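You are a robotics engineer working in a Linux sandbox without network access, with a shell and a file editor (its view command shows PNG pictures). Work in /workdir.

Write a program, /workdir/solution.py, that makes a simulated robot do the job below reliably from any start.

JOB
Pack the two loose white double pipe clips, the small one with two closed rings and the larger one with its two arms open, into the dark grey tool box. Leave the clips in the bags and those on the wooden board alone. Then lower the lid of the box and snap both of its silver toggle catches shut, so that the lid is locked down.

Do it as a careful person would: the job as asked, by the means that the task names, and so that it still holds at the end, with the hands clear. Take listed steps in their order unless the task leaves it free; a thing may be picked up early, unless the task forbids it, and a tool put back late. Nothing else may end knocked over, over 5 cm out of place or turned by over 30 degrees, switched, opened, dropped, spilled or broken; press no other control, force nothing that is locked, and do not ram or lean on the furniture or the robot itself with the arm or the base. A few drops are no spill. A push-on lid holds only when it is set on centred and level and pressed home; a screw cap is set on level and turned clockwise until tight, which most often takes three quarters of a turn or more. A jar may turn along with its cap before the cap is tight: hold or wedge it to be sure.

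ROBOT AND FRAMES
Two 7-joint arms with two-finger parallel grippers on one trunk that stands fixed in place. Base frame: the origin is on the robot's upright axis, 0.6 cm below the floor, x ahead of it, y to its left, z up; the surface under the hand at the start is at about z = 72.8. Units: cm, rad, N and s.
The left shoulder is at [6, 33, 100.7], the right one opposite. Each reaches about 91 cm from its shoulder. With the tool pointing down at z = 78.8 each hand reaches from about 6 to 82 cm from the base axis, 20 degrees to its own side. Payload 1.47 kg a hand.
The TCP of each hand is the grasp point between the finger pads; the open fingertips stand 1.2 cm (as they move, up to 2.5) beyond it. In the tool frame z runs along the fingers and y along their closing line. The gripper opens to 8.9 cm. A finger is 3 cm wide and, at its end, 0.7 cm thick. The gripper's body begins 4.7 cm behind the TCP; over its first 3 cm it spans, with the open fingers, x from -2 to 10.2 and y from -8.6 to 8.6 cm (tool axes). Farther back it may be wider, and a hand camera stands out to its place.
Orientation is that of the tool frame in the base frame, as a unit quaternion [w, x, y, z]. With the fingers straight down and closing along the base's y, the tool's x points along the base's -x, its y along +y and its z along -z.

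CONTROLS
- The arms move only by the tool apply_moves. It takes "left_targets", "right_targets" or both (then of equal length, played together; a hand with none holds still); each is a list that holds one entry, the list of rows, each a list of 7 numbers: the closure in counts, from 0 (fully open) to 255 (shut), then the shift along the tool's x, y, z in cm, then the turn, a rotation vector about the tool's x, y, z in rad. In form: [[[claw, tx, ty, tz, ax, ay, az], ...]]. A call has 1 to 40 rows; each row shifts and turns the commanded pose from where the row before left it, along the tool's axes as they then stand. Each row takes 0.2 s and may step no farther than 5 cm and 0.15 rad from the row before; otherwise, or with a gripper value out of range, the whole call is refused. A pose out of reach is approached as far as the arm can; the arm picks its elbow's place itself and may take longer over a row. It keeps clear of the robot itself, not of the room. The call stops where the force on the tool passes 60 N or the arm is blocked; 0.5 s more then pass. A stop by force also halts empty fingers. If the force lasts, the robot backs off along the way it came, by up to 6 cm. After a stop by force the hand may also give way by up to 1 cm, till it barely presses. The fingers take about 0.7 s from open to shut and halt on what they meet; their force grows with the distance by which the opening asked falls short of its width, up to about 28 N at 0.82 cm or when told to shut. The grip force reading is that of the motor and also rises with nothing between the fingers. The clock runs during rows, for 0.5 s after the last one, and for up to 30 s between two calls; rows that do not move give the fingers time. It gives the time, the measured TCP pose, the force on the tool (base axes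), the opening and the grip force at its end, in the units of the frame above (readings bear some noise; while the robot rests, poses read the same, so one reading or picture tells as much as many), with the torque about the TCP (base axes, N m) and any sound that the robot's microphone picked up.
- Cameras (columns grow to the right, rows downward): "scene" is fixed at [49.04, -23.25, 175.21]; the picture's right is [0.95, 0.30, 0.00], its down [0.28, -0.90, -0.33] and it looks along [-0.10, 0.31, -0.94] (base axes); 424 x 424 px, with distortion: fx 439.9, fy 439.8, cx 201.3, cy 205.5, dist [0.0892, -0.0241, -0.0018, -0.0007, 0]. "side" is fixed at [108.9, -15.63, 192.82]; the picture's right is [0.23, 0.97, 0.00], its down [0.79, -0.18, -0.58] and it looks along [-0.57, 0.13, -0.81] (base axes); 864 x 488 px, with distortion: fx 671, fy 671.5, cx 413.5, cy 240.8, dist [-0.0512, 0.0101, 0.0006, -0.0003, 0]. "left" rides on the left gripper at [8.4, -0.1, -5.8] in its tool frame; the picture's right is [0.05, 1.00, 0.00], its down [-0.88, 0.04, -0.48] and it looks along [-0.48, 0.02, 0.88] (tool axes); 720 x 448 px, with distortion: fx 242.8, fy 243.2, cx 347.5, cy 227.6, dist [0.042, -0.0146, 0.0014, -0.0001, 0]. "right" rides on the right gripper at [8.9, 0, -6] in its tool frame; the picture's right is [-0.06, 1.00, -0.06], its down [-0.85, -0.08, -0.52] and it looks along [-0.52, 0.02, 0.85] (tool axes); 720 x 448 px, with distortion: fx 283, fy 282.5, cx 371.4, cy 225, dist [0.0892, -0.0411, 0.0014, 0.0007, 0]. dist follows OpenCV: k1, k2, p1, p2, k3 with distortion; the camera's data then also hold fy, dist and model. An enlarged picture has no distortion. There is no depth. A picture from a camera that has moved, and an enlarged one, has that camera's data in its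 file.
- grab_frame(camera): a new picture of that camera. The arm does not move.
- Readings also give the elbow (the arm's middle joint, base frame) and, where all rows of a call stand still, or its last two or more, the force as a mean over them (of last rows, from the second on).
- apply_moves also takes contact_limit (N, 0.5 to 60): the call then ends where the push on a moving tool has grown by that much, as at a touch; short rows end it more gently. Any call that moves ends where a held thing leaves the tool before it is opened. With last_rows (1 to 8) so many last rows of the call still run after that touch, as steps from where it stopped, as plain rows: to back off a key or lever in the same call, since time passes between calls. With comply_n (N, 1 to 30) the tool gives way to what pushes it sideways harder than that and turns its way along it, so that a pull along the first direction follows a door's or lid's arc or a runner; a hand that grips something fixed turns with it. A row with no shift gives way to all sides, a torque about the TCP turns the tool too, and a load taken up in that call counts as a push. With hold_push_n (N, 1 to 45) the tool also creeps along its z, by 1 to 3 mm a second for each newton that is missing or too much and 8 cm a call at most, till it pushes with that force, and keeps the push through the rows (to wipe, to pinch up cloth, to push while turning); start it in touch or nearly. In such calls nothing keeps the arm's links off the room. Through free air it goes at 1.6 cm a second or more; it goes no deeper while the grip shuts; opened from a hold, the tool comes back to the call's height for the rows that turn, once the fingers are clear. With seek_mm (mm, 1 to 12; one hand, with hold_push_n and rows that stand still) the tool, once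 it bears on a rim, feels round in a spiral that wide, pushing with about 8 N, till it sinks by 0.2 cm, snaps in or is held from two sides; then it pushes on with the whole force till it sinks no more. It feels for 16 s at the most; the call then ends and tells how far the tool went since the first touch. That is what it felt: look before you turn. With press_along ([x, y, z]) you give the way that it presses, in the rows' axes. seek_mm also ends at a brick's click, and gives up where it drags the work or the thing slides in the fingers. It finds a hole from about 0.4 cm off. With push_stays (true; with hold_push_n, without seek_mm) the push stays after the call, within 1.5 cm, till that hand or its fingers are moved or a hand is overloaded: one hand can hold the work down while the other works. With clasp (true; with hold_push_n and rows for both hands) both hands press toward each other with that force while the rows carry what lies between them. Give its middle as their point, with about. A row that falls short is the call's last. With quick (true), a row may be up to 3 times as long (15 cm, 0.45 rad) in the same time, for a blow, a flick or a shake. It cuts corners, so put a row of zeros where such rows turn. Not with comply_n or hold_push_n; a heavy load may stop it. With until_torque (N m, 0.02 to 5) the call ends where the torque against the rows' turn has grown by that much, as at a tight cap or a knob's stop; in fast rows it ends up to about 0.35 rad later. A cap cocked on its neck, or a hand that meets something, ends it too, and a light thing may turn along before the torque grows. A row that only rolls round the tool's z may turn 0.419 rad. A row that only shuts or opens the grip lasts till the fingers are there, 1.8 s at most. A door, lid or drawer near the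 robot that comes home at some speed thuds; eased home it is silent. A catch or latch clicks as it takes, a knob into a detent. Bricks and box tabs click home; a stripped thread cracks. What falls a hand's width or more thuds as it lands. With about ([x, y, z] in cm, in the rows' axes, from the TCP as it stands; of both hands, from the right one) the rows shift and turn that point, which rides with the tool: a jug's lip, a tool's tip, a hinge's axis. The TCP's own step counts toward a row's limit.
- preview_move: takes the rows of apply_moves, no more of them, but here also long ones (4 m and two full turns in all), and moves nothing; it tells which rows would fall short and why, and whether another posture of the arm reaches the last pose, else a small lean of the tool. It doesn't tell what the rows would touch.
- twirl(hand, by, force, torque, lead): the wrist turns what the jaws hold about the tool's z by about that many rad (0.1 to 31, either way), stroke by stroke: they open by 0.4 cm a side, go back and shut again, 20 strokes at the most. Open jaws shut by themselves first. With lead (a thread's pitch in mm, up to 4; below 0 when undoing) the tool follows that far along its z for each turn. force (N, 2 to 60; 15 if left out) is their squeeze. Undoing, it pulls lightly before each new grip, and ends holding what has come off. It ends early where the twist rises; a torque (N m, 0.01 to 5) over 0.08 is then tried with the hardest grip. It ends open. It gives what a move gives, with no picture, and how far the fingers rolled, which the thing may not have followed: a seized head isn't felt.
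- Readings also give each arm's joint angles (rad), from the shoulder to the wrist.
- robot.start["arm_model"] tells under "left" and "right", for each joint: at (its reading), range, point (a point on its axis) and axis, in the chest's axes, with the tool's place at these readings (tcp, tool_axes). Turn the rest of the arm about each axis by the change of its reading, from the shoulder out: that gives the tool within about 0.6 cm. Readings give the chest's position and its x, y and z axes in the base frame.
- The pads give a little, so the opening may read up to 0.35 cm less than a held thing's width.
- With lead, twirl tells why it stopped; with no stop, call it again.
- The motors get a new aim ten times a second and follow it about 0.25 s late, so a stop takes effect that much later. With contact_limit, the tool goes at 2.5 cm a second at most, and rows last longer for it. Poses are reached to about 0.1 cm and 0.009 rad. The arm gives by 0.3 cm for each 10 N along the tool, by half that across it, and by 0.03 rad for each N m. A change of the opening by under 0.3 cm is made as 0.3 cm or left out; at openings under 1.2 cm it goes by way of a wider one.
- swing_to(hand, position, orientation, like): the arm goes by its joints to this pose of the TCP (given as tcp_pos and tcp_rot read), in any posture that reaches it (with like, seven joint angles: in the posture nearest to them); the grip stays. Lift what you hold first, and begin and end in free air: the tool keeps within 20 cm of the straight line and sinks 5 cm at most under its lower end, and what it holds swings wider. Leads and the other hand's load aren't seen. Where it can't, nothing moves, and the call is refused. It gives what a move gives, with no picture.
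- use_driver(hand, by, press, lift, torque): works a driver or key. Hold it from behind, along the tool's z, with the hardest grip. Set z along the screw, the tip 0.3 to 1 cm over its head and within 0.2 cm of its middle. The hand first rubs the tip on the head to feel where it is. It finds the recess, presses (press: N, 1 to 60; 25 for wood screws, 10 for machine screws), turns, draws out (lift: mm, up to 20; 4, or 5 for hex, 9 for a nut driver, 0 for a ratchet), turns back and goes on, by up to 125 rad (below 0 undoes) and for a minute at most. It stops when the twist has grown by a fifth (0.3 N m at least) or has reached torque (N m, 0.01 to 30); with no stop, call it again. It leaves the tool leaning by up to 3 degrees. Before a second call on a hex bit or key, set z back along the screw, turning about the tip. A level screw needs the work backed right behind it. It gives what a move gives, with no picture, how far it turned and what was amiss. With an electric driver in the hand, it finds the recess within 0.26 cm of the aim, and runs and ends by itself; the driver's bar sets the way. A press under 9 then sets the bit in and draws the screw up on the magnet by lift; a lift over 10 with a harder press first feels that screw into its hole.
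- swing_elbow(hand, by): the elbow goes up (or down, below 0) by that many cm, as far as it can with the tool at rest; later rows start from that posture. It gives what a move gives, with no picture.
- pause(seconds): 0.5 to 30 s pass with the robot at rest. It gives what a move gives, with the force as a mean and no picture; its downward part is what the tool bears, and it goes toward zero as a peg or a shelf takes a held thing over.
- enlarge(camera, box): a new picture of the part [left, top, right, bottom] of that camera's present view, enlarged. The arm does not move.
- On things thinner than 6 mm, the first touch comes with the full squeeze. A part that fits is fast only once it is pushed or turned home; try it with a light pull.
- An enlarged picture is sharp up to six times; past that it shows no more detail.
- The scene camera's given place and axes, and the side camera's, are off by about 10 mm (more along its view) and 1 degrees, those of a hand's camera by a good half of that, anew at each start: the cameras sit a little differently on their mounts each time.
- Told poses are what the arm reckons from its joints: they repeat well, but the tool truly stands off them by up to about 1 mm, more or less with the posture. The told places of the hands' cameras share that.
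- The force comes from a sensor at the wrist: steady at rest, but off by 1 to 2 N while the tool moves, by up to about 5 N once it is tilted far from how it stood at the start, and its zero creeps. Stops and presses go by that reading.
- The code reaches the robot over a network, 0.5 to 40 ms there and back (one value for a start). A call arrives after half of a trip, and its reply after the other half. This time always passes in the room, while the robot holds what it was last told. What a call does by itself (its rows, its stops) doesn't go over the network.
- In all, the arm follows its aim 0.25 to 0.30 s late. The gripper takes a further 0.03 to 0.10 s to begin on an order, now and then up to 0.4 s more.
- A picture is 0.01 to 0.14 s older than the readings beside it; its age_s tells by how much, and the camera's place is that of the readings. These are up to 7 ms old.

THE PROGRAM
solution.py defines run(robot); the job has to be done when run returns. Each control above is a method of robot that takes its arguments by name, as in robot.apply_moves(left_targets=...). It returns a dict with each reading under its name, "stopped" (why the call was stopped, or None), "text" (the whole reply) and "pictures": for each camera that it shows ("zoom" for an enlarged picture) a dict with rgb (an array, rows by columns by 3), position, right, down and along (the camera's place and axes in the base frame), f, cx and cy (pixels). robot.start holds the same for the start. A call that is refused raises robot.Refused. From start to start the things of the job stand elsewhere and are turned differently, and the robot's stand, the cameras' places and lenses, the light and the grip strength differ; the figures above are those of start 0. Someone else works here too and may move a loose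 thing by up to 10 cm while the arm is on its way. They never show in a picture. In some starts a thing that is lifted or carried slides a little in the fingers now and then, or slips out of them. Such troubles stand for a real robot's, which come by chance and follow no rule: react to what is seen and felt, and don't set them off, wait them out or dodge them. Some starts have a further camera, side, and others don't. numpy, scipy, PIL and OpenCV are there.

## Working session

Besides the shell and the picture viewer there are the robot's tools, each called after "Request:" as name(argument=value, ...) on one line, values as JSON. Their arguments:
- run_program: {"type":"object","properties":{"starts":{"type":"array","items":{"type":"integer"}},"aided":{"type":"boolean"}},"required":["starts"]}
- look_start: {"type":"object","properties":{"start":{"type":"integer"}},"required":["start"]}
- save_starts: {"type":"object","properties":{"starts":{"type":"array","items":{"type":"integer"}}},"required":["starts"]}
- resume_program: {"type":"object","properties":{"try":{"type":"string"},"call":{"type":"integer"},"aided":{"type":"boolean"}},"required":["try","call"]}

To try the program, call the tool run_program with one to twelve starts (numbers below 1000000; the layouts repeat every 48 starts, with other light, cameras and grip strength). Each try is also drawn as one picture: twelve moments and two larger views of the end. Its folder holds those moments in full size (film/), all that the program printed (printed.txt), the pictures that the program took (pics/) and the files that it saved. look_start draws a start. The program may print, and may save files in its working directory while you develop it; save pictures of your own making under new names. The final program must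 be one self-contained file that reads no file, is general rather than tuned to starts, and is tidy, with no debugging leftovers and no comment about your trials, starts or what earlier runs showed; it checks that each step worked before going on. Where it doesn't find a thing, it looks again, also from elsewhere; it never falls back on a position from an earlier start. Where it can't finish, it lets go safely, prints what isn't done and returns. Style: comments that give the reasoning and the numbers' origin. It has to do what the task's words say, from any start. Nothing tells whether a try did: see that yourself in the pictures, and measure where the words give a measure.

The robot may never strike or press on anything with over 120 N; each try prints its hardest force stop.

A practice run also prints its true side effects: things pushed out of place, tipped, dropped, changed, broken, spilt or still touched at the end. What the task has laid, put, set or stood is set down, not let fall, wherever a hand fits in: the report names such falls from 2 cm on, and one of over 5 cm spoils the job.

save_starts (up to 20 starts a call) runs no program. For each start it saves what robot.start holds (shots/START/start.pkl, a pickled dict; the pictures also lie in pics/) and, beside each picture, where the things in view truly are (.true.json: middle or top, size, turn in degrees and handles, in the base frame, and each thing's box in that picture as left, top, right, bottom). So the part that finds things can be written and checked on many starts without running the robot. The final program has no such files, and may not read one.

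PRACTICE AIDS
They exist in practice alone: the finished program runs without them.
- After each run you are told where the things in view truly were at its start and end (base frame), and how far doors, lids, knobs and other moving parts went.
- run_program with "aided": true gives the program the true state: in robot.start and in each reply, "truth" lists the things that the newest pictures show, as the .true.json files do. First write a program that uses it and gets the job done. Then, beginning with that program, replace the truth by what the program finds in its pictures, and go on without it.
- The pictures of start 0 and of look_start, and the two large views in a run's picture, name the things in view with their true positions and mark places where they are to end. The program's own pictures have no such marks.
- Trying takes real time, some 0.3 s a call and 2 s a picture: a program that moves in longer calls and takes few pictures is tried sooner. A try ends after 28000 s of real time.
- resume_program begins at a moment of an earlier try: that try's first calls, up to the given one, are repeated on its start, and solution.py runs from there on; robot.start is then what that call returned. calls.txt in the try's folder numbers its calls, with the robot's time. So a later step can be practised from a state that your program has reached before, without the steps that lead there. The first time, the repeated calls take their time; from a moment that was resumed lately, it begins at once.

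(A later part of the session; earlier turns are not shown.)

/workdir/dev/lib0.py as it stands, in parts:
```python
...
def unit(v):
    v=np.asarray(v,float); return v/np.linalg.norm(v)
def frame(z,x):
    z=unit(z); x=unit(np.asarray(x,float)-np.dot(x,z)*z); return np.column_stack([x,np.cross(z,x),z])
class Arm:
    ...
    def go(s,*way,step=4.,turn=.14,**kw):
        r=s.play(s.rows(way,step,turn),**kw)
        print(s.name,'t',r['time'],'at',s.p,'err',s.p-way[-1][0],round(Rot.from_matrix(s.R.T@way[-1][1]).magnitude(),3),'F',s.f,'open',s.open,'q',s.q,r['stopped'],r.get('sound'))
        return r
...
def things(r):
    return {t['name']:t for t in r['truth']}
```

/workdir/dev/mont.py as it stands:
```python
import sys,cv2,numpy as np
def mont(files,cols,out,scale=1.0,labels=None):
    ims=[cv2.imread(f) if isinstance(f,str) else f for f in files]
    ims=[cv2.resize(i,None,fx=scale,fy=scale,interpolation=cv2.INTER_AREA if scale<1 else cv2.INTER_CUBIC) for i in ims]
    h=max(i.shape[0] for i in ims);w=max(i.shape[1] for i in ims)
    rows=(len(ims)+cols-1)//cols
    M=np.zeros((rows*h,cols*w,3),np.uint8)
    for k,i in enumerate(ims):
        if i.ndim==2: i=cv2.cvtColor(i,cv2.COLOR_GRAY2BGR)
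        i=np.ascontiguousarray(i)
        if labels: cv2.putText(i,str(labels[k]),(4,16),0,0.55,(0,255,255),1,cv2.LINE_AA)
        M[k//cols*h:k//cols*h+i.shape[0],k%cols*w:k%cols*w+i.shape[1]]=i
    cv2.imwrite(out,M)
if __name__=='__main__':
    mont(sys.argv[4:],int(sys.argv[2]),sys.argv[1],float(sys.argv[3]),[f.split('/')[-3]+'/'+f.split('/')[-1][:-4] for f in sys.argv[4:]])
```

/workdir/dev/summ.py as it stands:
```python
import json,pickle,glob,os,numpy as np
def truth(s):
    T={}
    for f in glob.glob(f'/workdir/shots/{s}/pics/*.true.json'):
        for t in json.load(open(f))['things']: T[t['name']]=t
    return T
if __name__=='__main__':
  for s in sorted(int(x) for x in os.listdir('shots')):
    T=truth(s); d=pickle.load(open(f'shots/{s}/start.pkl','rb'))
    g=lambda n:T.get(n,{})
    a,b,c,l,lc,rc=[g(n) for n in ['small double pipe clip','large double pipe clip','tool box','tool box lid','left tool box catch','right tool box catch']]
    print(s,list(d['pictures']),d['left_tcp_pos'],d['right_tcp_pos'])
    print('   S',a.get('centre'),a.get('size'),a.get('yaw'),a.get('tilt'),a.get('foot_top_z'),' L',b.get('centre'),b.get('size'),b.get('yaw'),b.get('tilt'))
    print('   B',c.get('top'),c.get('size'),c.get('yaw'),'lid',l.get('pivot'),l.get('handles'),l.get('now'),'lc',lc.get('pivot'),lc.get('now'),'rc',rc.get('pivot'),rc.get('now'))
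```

View /tmp/a.png

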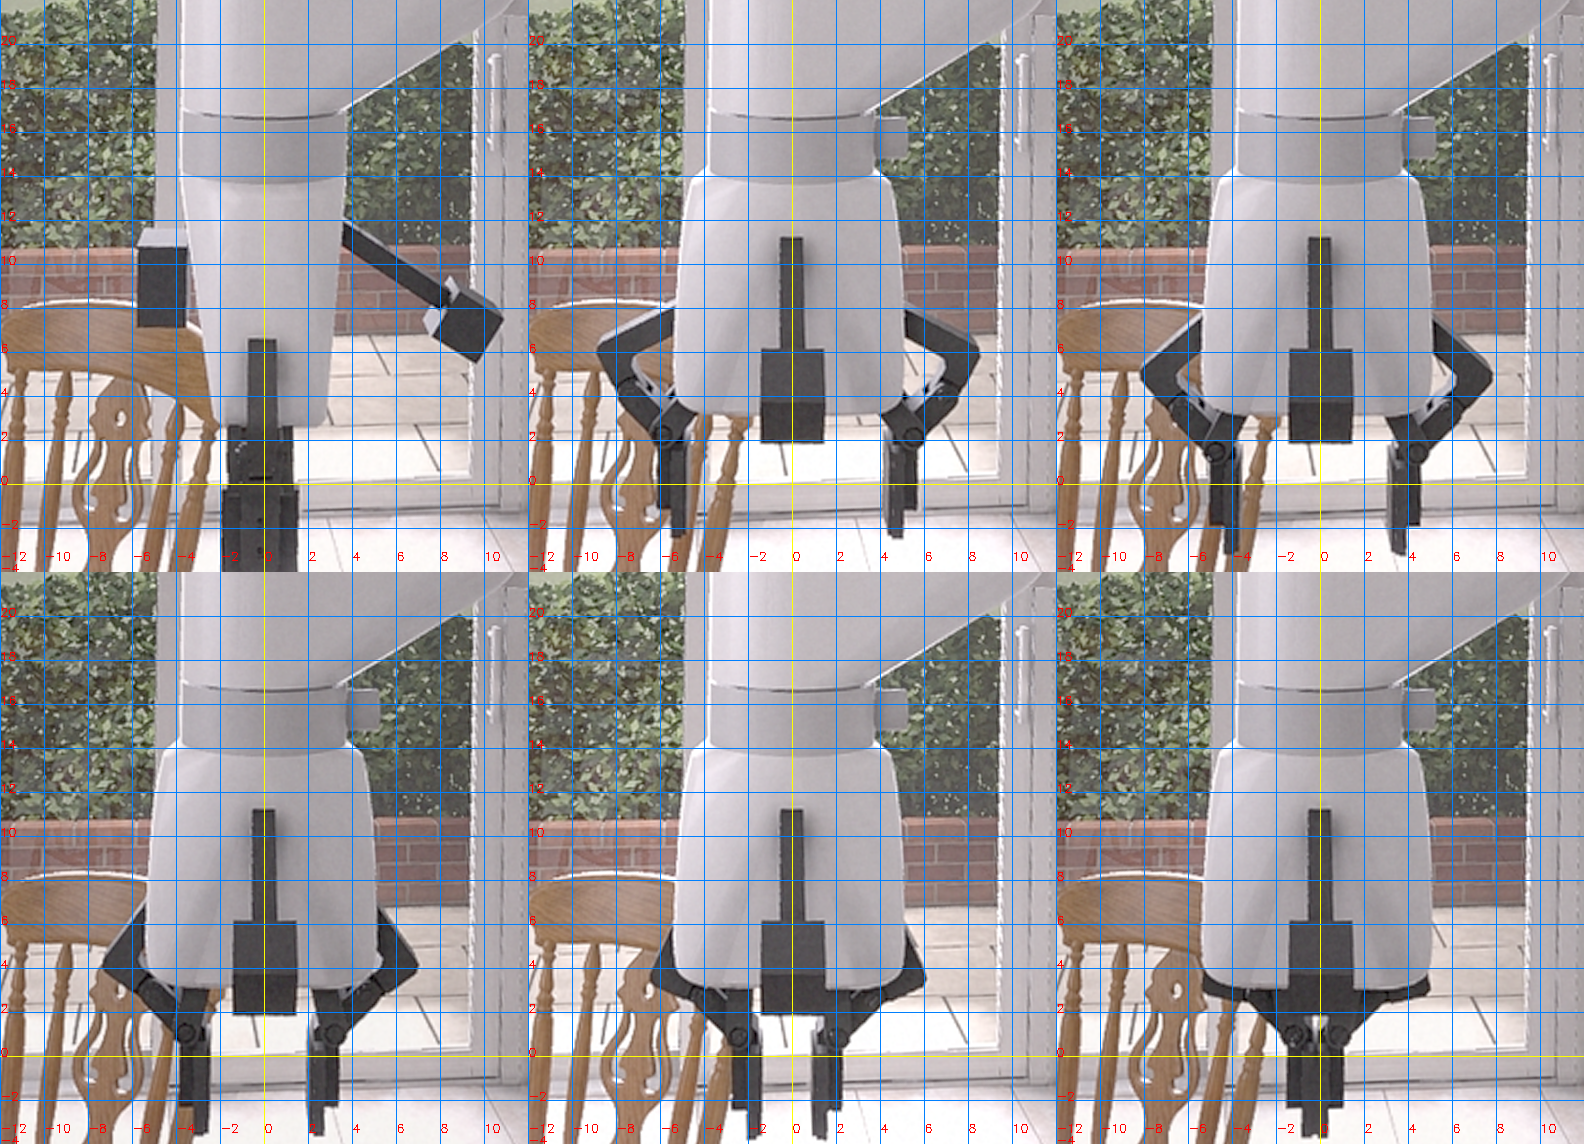

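```bash
cd /workdir; cat > /tmp/r.py <<'E'
import sys; sys.path.insert(0,'dev')
from summ import *
np.set_printoptions(precision=3,suppress=True,linewidth=200)
rows=[]
for s in range(36):
    T=truth(s); B=T['tool box']; 
    if 'top' not in B: print(B); continue
    l=T['tool box lid'];lc=T['left tool box catch'];rc=T['right tool box catch']
    a=np.array(lc['pivot'])-rc['pivot']; D=np.linalg.norm(a); a/=D; b=np.cross(a,[0,0,1])
    c=np.array(B['top']); z0=T['small double pipe clip']['foot_top_z'][0]; c[2]=z0
    L=B['size'][0]; pv=np.array(l['pivot'])-c; H=pv[2]
    th=np.radians(105); er=-b*np.cos(th)+np.array([0,0,1])*np.sin(th); en=b*np.sin(th)+np.array([0,0,1])*np.cos(th)
    h=np.array(l['handles'][0])-l['pivot']; m=np.array(l['centre'])-l['pivot']
    cp=(np.array(lc['pivot'])+rc['pivot'])/2-c
    ch=(np.array(lc['handles'][0])+rc['handles'][0])/2-c-cp; cc=(np.array(lc['centre'])+rc['centre'])/2-c-cp
    S=T['small double pipe clip'];G=T['large double pipe clip']
    dist=[abs((np.array(k['centre'])-c)@a)-L*.535 for k in (S,G)]
    rows.append([s,L,H,B['size'][1]/L,D/L,pv@b/L,cp@b/L,cp[2]/H,h@er/L,h@en/H,m@er/L,m@en/H,ch@b/H,ch[2]/H,cc@b/H,cc[2]/H,S['size'][0]/L,S['size'][2]/H,H/L,*dist])
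rows=np.array(rows);print(rows);print(rows.mean(0));print(rows.std(0))
E
python3 /tmp/r.py
```

```text
{'name': 'tool box', 'centre': [46.7, 5.4, 84.3], 'size': [44.4, 23.1, 11.8], 'yaw': -86.0, 'tilt': 0, 'foot_top_z': [78.4, 90.2], 'box': [201, 126, 461, 267]}
{'name': 'tool box', 'centre': [50.4, 2.0, 79.1], 'size': [38.3, 19.9, 11.6], 'yaw': 86.0, 'tilt': 0, 'foot_top_z': [73.3, 84.9], 'box': [159, 153, 389, 237]}
[[ 0.    38.    12.5    0.487  0.6    0.284 -0.285  0.792  0.571  0.045  0.296  0.327 -0.42  -0.032 -0.226 -0.008  0.161  0.112  0.329  5.708 13.784]
 [ 1.    42.7   13.     0.487  0.598  0.284 -0.285  0.792  0.569  0.049  0.294  0.331 -0.416 -0.054 -0.219 -0.015  0.155  0.123  0.304 18.336  5.171]
 [ 2.    37.3   12.6    0.488  0.598  0.284 -0.284  0.794  0.568  0.047  0.296  0.329 -0.416 -0.04  -0.22  -0.008  0.169  0.111  0.338 21.558 31.289]
 [ 4.    39.1   12.2    0.486  0.598  0.282 -0.284  0.787  0.568  0.049  0.295  0.334 -0.42  -0.041 -0.222 -0.008  0.169  0.123  0.312 35.382 13.791]
 [ 5.    33.7   12.4    0.487  0.597  0.285 -0.284  0.79   0.567  0.047  0.294  0.329 -0.42  -0.032 -0.218 -0.008  0.181  0.105  0.368 30.346 30.631]
 [ 6.    34.3   11.4    0.487  0.598  0.282 -0.284  0.789  0.569  0.048  0.295  0.335 -0.424 -0.035 -0.228  0.     0.172  0.114  0.332  5.769  6.207]
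 [ 7.    33.5   11.6    0.487  0.599  0.283 -0.283  0.793  0.567  0.049  0.296  0.326 -0.413 -0.034 -0.216 -0.009  0.182  0.121  0.346  9.059 11.344]
 [ 8.    41.6   12.9    0.488  0.597  0.283 -0.284  0.791  0.569  0.048  0.296  0.333 -0.418 -0.047 -0.221 -0.008  0.166  0.116  0.31  15.473  5.979]
 [ 9.    33.2   11.7    0.488  0.596  0.282 -0.285  0.795  0.569  0.048  0.297  0.334 -0.417 -0.034 -0.219  0.     0.181  0.12   0.352 25.27  14.463]
 [10.    41.    14.     0.488  0.598  0.283 -0.285  0.793  0.57   0.048  0.295  0.33  -0.414 -0.036 -0.218 -0.007  0.161  0.1    0.341 14.664 28.871]
 [11.    39.5   13.4    0.486  0.598  0.284 -0.283  0.791  0.568  0.047  0.295  0.332 -0.419 -0.037 -0.224 -0.007  0.165  0.119  0.339 18.635 19.915]
 [12.    42.6   12.6    0.486  0.597  0.282 -0.285  0.786  0.567  0.045  0.294  0.334 -0.421 -0.048 -0.222 -0.008  0.164  0.127  0.296 20.622  8.968]
 [13.    36.1   12.2    0.488  0.599  0.283 -0.284  0.795  0.569  0.05   0.294  0.336 -0.414 -0.041 -0.218 -0.008  0.186  0.123  0.338 10.133 18.07 ]
 [14.    35.4   12.5    0.486  0.596  0.284 -0.283  0.792  0.569  0.05   0.295  0.335 -0.418 -0.032 -0.221  0.     0.169  0.112  0.353 18.531  7.068]
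 [15.    34.    12.2    0.488  0.597  0.282 -0.284  0.795  0.568  0.051  0.297  0.33  -0.418 -0.033 -0.221 -0.008  0.174  0.115  0.359 11.975 13.888]
 [16.    33.6   10.8    0.488  0.597  0.282 -0.285  0.796  0.568  0.048  0.297  0.333 -0.42  -0.046 -0.224 -0.009  0.173  0.13   0.321  6.973 14.808]
 [17.    36.4   12.1    0.489  0.598  0.284 -0.284  0.793  0.57   0.046  0.297  0.335 -0.418 -0.041 -0.22  -0.008  0.162  0.116  0.332 24.5   10.048]
 [18.    32.5   10.8    0.486  0.598  0.284 -0.285  0.796  0.568  0.046  0.296  0.324 -0.413 -0.037 -0.215 -0.009  0.172  0.13   0.332  9.408  8.114]
 [19.    36.    10.9    0.489  0.598  0.282 -0.285  0.789  0.57   0.045  0.297  0.335 -0.424 -0.046 -0.223 -0.009  0.169  0.119  0.303 26.826 38.732]
 [20.    33.8   11.4    0.488  0.598  0.282 -0.285  0.789  0.571  0.049  0.296  0.33  -0.419 -0.035 -0.22   0.     0.178  0.123  0.337 20.284 23.754]
 [21.    43.1   14.     0.487  0.599  0.284 -0.285  0.793  0.571  0.042  0.295  0.328 -0.416 -0.036 -0.222 -0.007  0.153  0.107  0.325  8.313 27.648]
 [22.    41.1   13.8    0.487  0.597  0.284 -0.284  0.79   0.568  0.044  0.294  0.331 -0.419 -0.036 -0.222 -0.007  0.165  0.109  0.336 17.028 20.353]
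 [23.    41.5   13.6    0.487  0.598  0.282 -0.286  0.794  0.57   0.044  0.296  0.329 -0.419 -0.037 -0.221 -0.007  0.164  0.11   0.328  8.819 24.707]
 [24.    35.9   11.6    0.487  0.599  0.282 -0.286  0.793  0.569  0.046  0.294  0.328 -0.418 -0.043 -0.22  -0.009  0.164  0.112  0.323 26.867 16.783]
 [25.    36.8   11.5    0.486  0.6    0.285 -0.283  0.791  0.569  0.047  0.295  0.328 -0.421 -0.043 -0.219 -0.009  0.16   0.122  0.312 35.884 28.596]
 [26.    36.7   12.6    0.488  0.597  0.284 -0.284  0.794  0.568  0.045  0.295  0.324 -0.422 -0.032 -0.22   0.     0.158  0.103  0.343 11.735  6.125]
 [27.    38.5   12.1    0.488  0.598  0.284 -0.284  0.793  0.571  0.044  0.297  0.33  -0.417 -0.041 -0.22  -0.008  0.171  0.116  0.314 36.46  45.22 ]
 [28.    42.    14.1    0.488  0.598  0.283 -0.285  0.794  0.569  0.053  0.296  0.329 -0.419 -0.035 -0.22  -0.007  0.162  0.106  0.336 26.934 14.278]
 [29.    41.6   14.3    0.486  0.598  0.283 -0.285  0.79   0.567  0.047  0.294  0.325 -0.415 -0.035 -0.222 -0.007  0.166  0.112  0.344 11.477 28.088]
 [30.    43.3   14.5    0.487  0.598  0.282 -0.284  0.793  0.569  0.052  0.295  0.335 -0.421 -0.034 -0.221 -0.007  0.152  0.103  0.335 13.152 10.019]
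 [31.    33.3   11.6    0.486  0.6    0.283 -0.283  0.793  0.57   0.045  0.295  0.329 -0.416 -0.034 -0.221  0.     0.18   0.121  0.348 25.167 19.05 ]
 [32.    33.5   12.9    0.487  0.598  0.282 -0.285  0.791  0.568  0.049  0.294  0.329 -0.413 -0.023 -0.218  0.     0.176  0.109  0.385 17.249 12.505]
 [33.    36.3   12.8    0.488  0.598  0.283 -0.284  0.789  0.569  0.047  0.296  0.328 -0.421 -0.023 -0.224  0.     0.165  0.109  0.353  8.695 12.56 ]
 [35.    41.9   12.3    0.487  0.599  0.284 -0.284  0.789  0.57   0.052  0.296  0.336 -0.423 -0.049 -0.22  -0.008  0.158  0.122  0.294 22.956 13.985]]
[17.441 37.641 12.497  0.487  0.598  0.283 -0.284  0.792  0.569  0.047  0.295  0.331 -0.418 -0.038 -0.221 -0.006  0.168  0.115  0.333 18.241 17.789]
[10.004  3.488  1.002  0.001  0.001  0.001  0.001  0.003  0.001  0.002  0.001  0.003  0.003  0.007  0.003  0.004  0.008  0.008  0.02   8.761  9.769]
```

Request:
save_starts(starts=[48,55,82,96,1000])

```text
shots/48: start.pkl, pics/000_scene.true.json, pics/000_right.true.json, pics/000_left.true.json, pics/000_side.true.json
shots/55: start.pkl, pics/000_scene.true.json, pics/000_right.true.json, pics/000_left.true.json, pics/000_side.true.json
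shots/82: start.pkl, pics/000_scene.true.json, pics/000_right.true.json, pics/000_left.true.json, pics/000_side.true.json
shots/96: start.pkl, pics/000_scene.true.json, pics/000_right.true.json, pics/000_left.true.json, pics/000_side.true.json
shots/1000: start.pkl, pics/000_scene.true.json, pics/000_right.true.json, pics/000_left.true.json, pics/000_side.true.json
```

```bash
cd /workdir; python3 dev/summ.py | tail -15; cat > dev/ov.py <<'E'
import json,cv2,numpy as np,sys
sys.path.insert(0,'/workdir/dev')
from mont import mont
from summ import truth
UP=np.array([0,0,1.])
def truebox(s):
    T=truth(s%48 if not __import__('os').path.exists(f'/workdir/shots/{s}') else s)
    l=T['tool box lid'];lc=np.array(T['left tool box catch']['pivot']);rc=np.array(T['right tool box catch']['pivot'])
    a=lc-rc; D=np.linalg.norm(a); a/=D; b=np.cross(a,UP)
    b2=(np.array(l['pivot'])-(lc+rc)/2)*[1,1,0]; W=np.linalg.norm(b2); b=b+b2/W; b/=np.linalg.norm(b)
    B=T['tool box']; c=np.array(B.get('top',B.get('centre'))); z0=T['small double pipe clip']['foot_top_z'][0]
    L=B['size'][0]*(1.068 if 'top' in B else 1)
    return np.array([c[0],c[1],z0,np.arctan2(b[1],b[0]),L,l['pivot'][2]-z0])
def rect(f,o,e1,e2,r1,r2,S=22):
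    c=json.load(open(f+'.json')); im=cv2.imread(f+'.png')
    X,Z=np.meshgrid(np.arange(r1[0],r1[1],1/S),np.arange(r2[1],r2[0],-1/S)); P=o+X[...,None]*e1+Z[...,None]*e2-c['position']
    u=c['cx']+c['f']*(P@c['right'])/(P@c['along']); v=c['cy']+c['f']*(P@c['down'])/(P@c['along'])
    o=cv2.remap(im,u.astype('f4'),v.astype('f4'),cv2.INTER_CUBIC); o=(255*(o/255)**.7).astype('u1'); g=o.copy()
    for x in range(r1[0],r1[1]):
        cv2.line(g,((x-r1[0])*S,0),((x-r1[0])*S,9999),(0,255,255) if x==0 else (255,128,0),1)
    for z in range(r2[0],r2[1]):
        cv2.line(g,(0,(r2[1]-z)*S),(9999,(r2[1]-z)*S),(0,255,255) if z==0 else (255,128,0),1)
    o=cv2.addWeighted(o,.7,g,.3,0)
    for x in range(r1[0],r1[1],2): cv2.putText(o,str(x),((x-r1[0])*S,12),0,.4,(0,0,255),1)
    for z in range(r2[0],r2[1],2): cv2.putText(o,str(z),(0,(r2[1]-z)*S),0,.4,(0,0,255),1)
    return o
if __name__=='__main__':
    x,y,z,psi,L,H=truebox(0); print(L,H)
    b=np.array([np.cos(psi),np.sin(psi),0]);a=np.cross(UP,b);c=np.array([x,y,z]); pv=c+b*.265*L+UP*H
    th=np.radians(105); er=-b*np.cos(th)+UP*np.sin(th); en=b*np.sin(th)+UP*np.cos(th)
    d='runs/003_start0/pics/'
    mont([rect(d+'014_zoom',pv+er*.525*L,a,en,(-24,24),(-4,12),30),rect(d+'013_zoom',pv,a,er,(-24,24),(-2,25),30)],1,'/tmp/a.png')
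    cp=c-b*.266*L+UP*.792*H-a*.28*L
    mont([rect(d+'010_zoom',cp-a*1.9,-b,UP,(-4,8),(-6,5),50),rect(d+'006_zoom',cp-a*1.9,-b,UP,(-4,8),(-6,5),50),rect(d+'006_zoom',cp+.4*UP,-b,a,(-4,8),(-6,5),50),rect(d+'006_zoom',cp,a,UP,(-6,6),(-6,5),50)],2,'/tmp/b.png')
E
python3 dev/ov.py
```

```text
48 ['scene', 'right', 'left', 'side'] [31.68, 23.04, 125.46] [37.67, -10.78, 117.64]
   S [56.5, -10.6, 73.5] [6.1, 2.0, 1.4] -84.0 0 [72.8, 74.2]  L [42.8, -20.5, 73.5] [6.5, 2.6, 1.5] 75.0 0
   B [52.1, 15.1, 73.2] [38.0, 18.5] -83.0 lid [62.8, 16.4, 85.3] [[68.9, 17.2, 106.1]] 105.0 lc [39.9, 25.0, 82.7] 80.0 rc [42.8, 2.4, 82.7] 80.0
55 ['scene', 'right', 'left', 'side'] [31.79, 3.84, 124.39] [30.77, -24.22, 122.56]
   S [46.7, -33.6, 72.6] [6.1, 2.0, 1.4] -91.0 0 [71.9, 73.3]  L [61.9, -42.7, 72.7] [6.5, 2.6, 1.5] -74.0 0
   B [50.2, -5.7, 72.3] [33.5, 16.3] 66.0 lid [41.5, -1.9, 83.5] [[36.5, 0.3, 101.7]] 105.0 lc [54.9, -18.7, 81.1] 80.0 rc [62.9, -0.3, 81.1] 80.0
82 ['scene', 'right', 'left', 'side'] [30.34, 10.31, 126.34] [33.49, -62.13, 122.97]
   S [51.2, -35.9, 74.0] [6.2, 2.1, 1.4] 170.0 0 [73.3, 74.7]  L [49.4, -22.3, 74.1] [6.6, 2.6, 1.5] 67.0 0
   B [50.4, 2.0, 73.7] [35.9, 17.5] 86.0 lid [40.2, 2.7, 85.0] [[34.4, 3.1, 104.6]] 105.0 lc [59.7, -9.5, 82.6] 80.0 rc [61.3, 11.9, 82.6] 80.0
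96 ['scene', 'right', 'left', 'side'] [35.56, 29.58, 125.15] [38.64, -6.43, 117.67]
   S [56.6, -10.6, 73.5] [6.1, 2.0, 1.4] -84.0 0 [72.8, 74.2]  L [42.8, -20.5, 73.5] [6.5, 2.6, 1.5] 75.0 0
   B [52.1, 15.1, 73.2] [38.0, 18.5] -83.0 lid [62.8, 16.4, 85.3] [[68.9, 17.2, 106.1]] 105.0 lc [39.9, 25.0, 82.7] 80.0 rc [42.8, 2.4, 82.7] 80.0
1000 ['scene', 'right', 'left', 'side'] [33.65, 20.02, 124.28] [30.77, -9.14, 124.98]
   S [49.0, -24.6, 71.9] [5.9, 2.0, 1.4] -177.0 0 [71.2, 72.6]  L [54.4, -33.4, 72.0] [6.2, 2.4, 1.4] -58.0 0
   B [52.9, 8.3, 71.6] [34.4, 16.7] -102.0 lid [62.4, 6.2, 82.9] [[67.9, 5.0, 101.7]] 105.0 lc [45.5, 20.4, 80.5] 80.0 rc [41.2, 0.3, 80.5] 80.0
40.584 12.5
```

View /tmp/a.png

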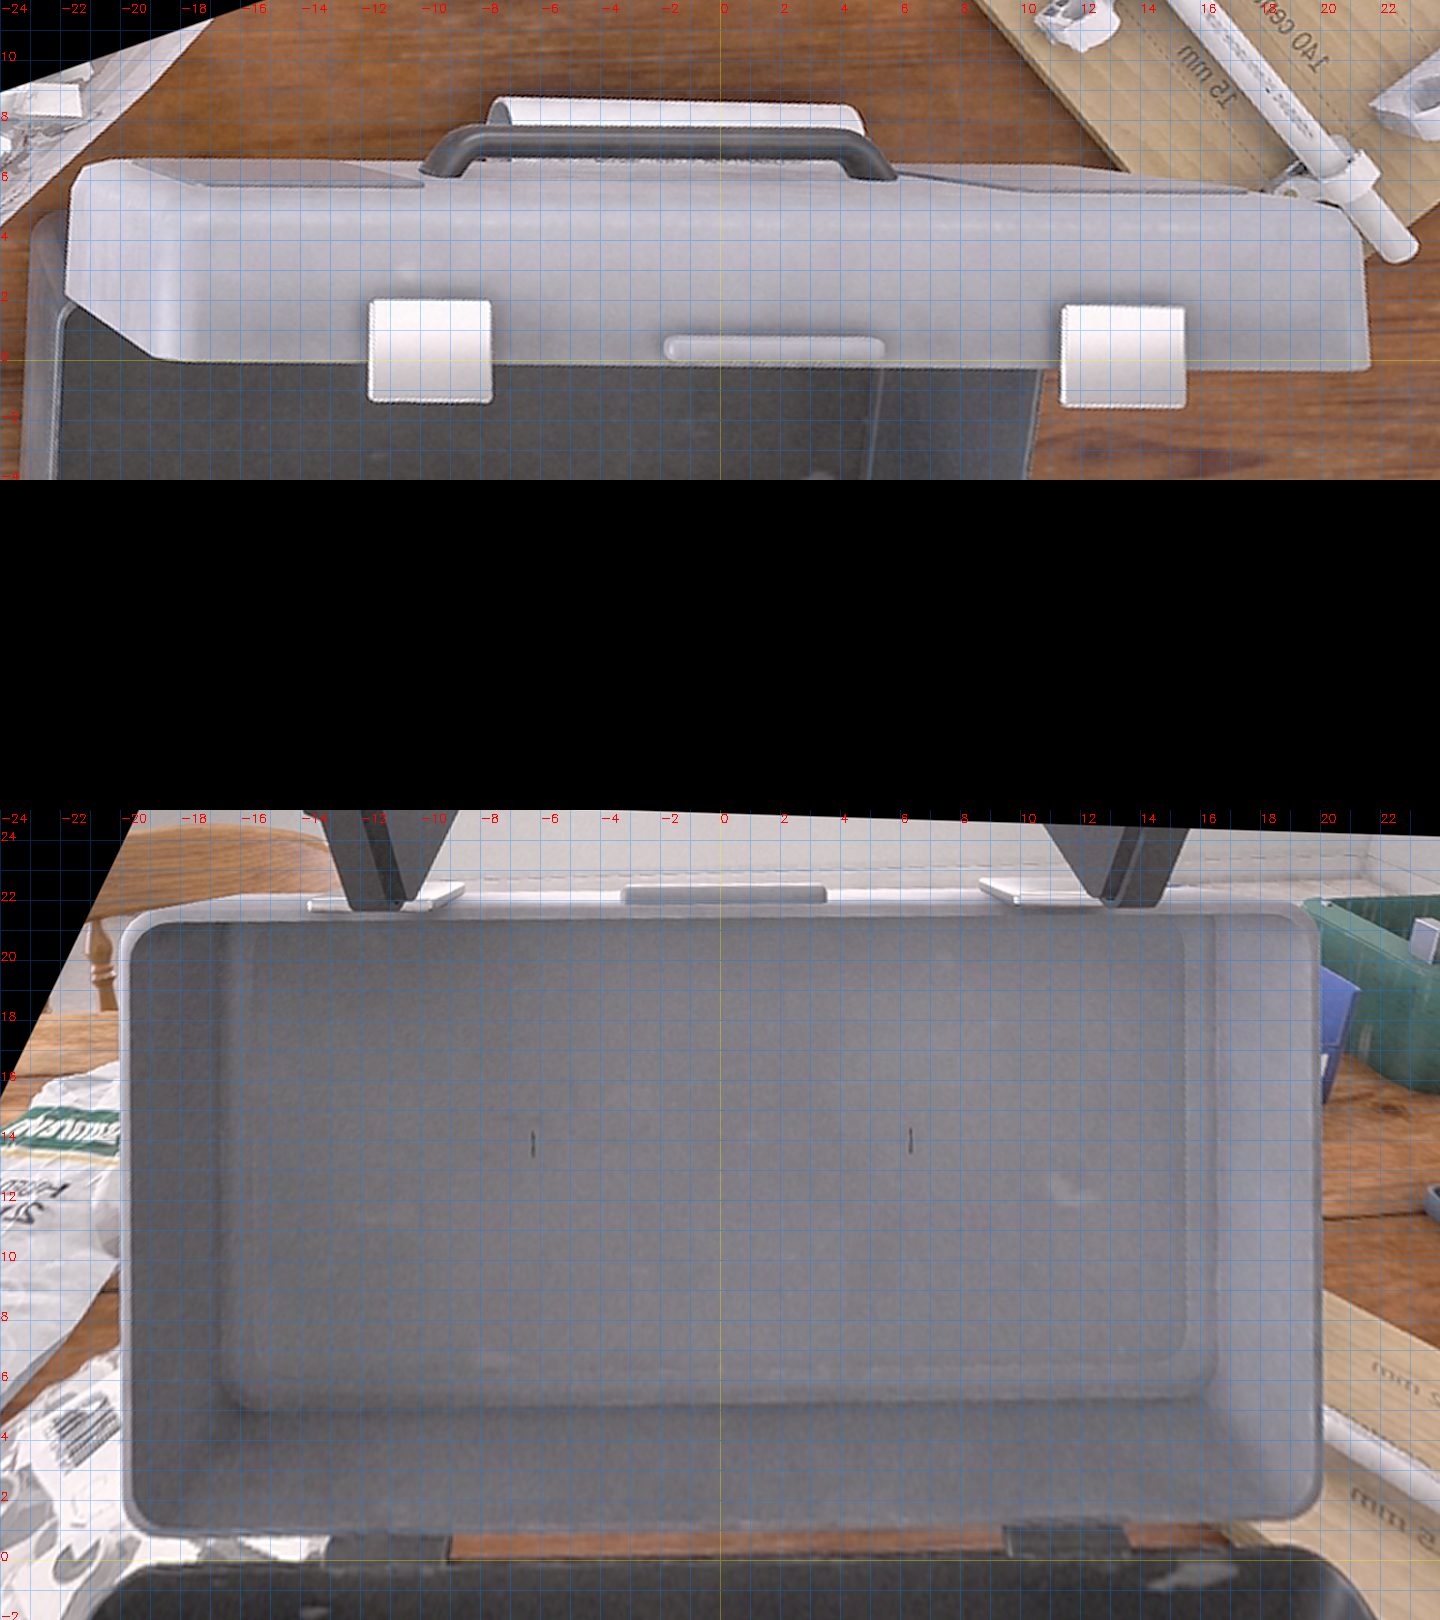

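View /tmp/b.png

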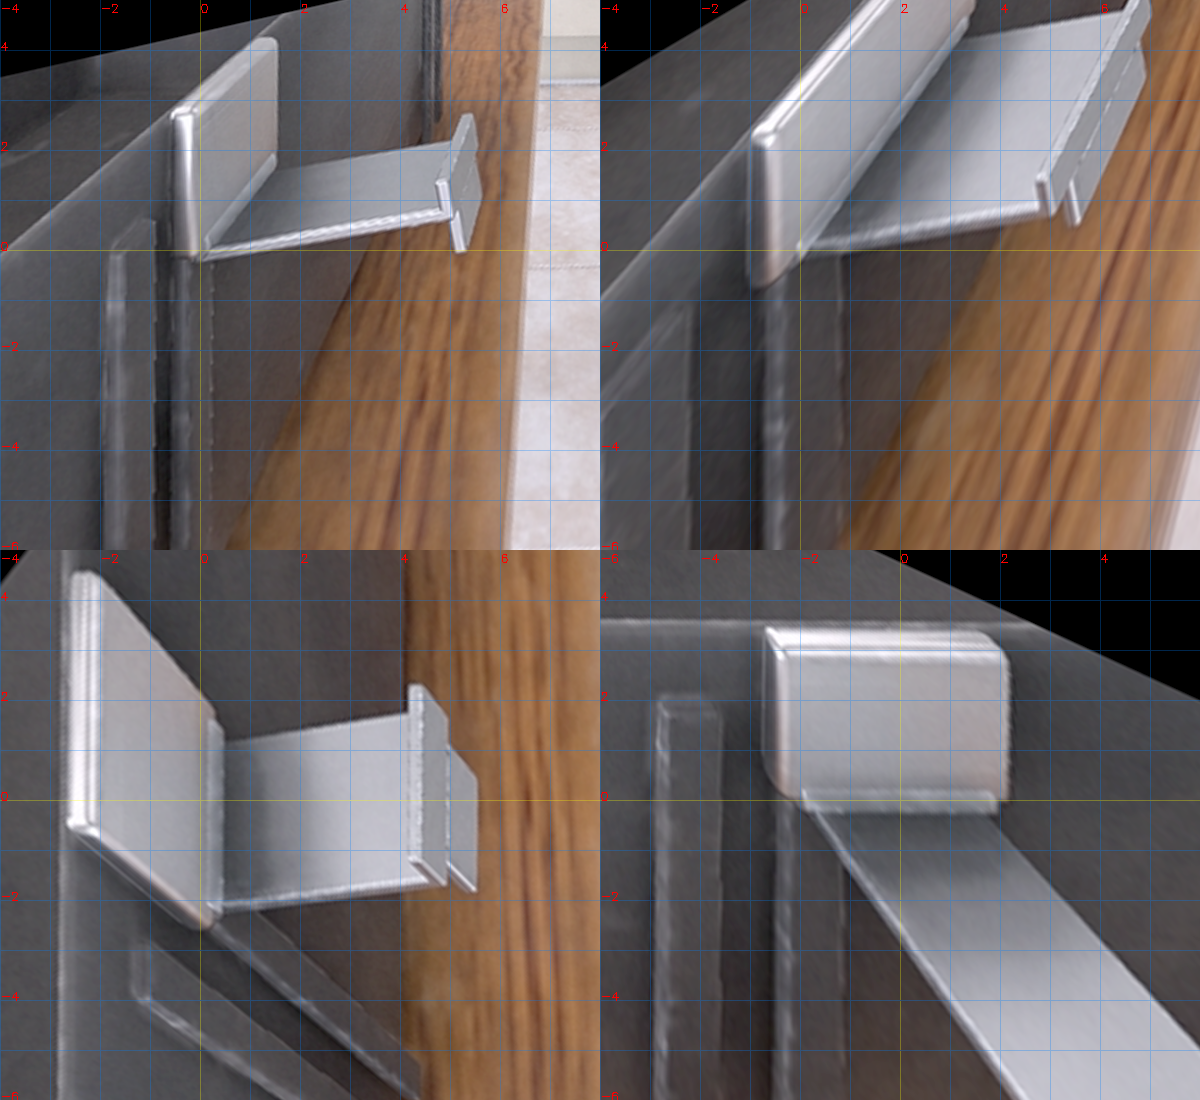

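```bash
cd /workdir; cat >> dev/lib0.py <<'E'
class Box:
    def __init__(s,r,z0=None):
        T=things(r)
        l=T['tool box lid'];lc=np.array(T['left tool box catch']['pivot']);rc=np.array(T['right tool box catch']['pivot'])
        s.a=unit(lc-rc); s.b=np.cross(s.a,UP); s.L=np.linalg.norm(lc-rc)/.56; s.pv=np.array(l['pivot']); s.cp=[lc,rc]
        s.z0=z0 or T['small double pipe clip']['foot_top_z'][0]; s.H=s.pv[2]-s.z0; s.c=s.pv-s.b*.265*s.L-UP*s.H
    def lid(s,deg):
        th=np.radians(deg); return -s.b*np.cos(th)+UP*np.sin(th), s.b*np.sin(th)+UP*np.cos(th)
def state(r):
    T=things(r); g=lambda n,k:T.get(n,{}).get(k)
    print('    lid',g('tool box lid','now'),g('tool box lid','pivot'),'catches',g('left tool box catch','now'),g('right tool box catch','now'),g('left tool box catch','pivot'),g('right tool box catch','pivot'),
      {k:v for k,v in r.items() if not k.startswith(('left','right','chest','text','truth','pictures','time','stopped'))})
E
cat dev/lib0.py > solution.py; cat >> solution.py <<'E'
def run(robot):
    L=Arm(robot,'left');R=Arm(robot,'right'); B=Box(robot.start)
    s=-B.a*np.sign(B.a[1]); sg=-np.sign(B.b[0])
    L.go(([30,45,L.p[2]],frame([0,0,-1],[0,-1,0])))
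    def pose(deg,out=0,n=None):
        er,en=B.lid(deg); n=.21*B.H if n is None else n
        return (B.pv+s*(B.L/2-1.2+out)+er*(.53*B.L-3.5)+en*n,frame(-s,sg*er))
    p,Q=pose(105,8)
    R.go(([p[0]-10,p[1]-5,R.p[2]],frame([0,0,-1],[0,1,0])))
    R.go(([p[0]-10,p[1]-5,R.p[2]],frame([0,0,-1],[1,0,0])))
    R.go((p,Q))
    R.go(pose(105),step=1.5)
    robot.grab_frame(camera='side')
    for d in (97,90,80,70,60,50,40,30,20,10,5):
        state(R.go(pose(d),step=1.5))
    robot.grab_frame(camera='side')
    state(R.go(pose(0,0,4.45+1.6),step=1.5))
    state(R.go(pose(0,1.5,4.45+1.),step=.5))
    state(R.go(pose(0,5,4.45+1.),step=.5))
    robot.grab_frame(camera='side')
E
```

```text
(no output)
```

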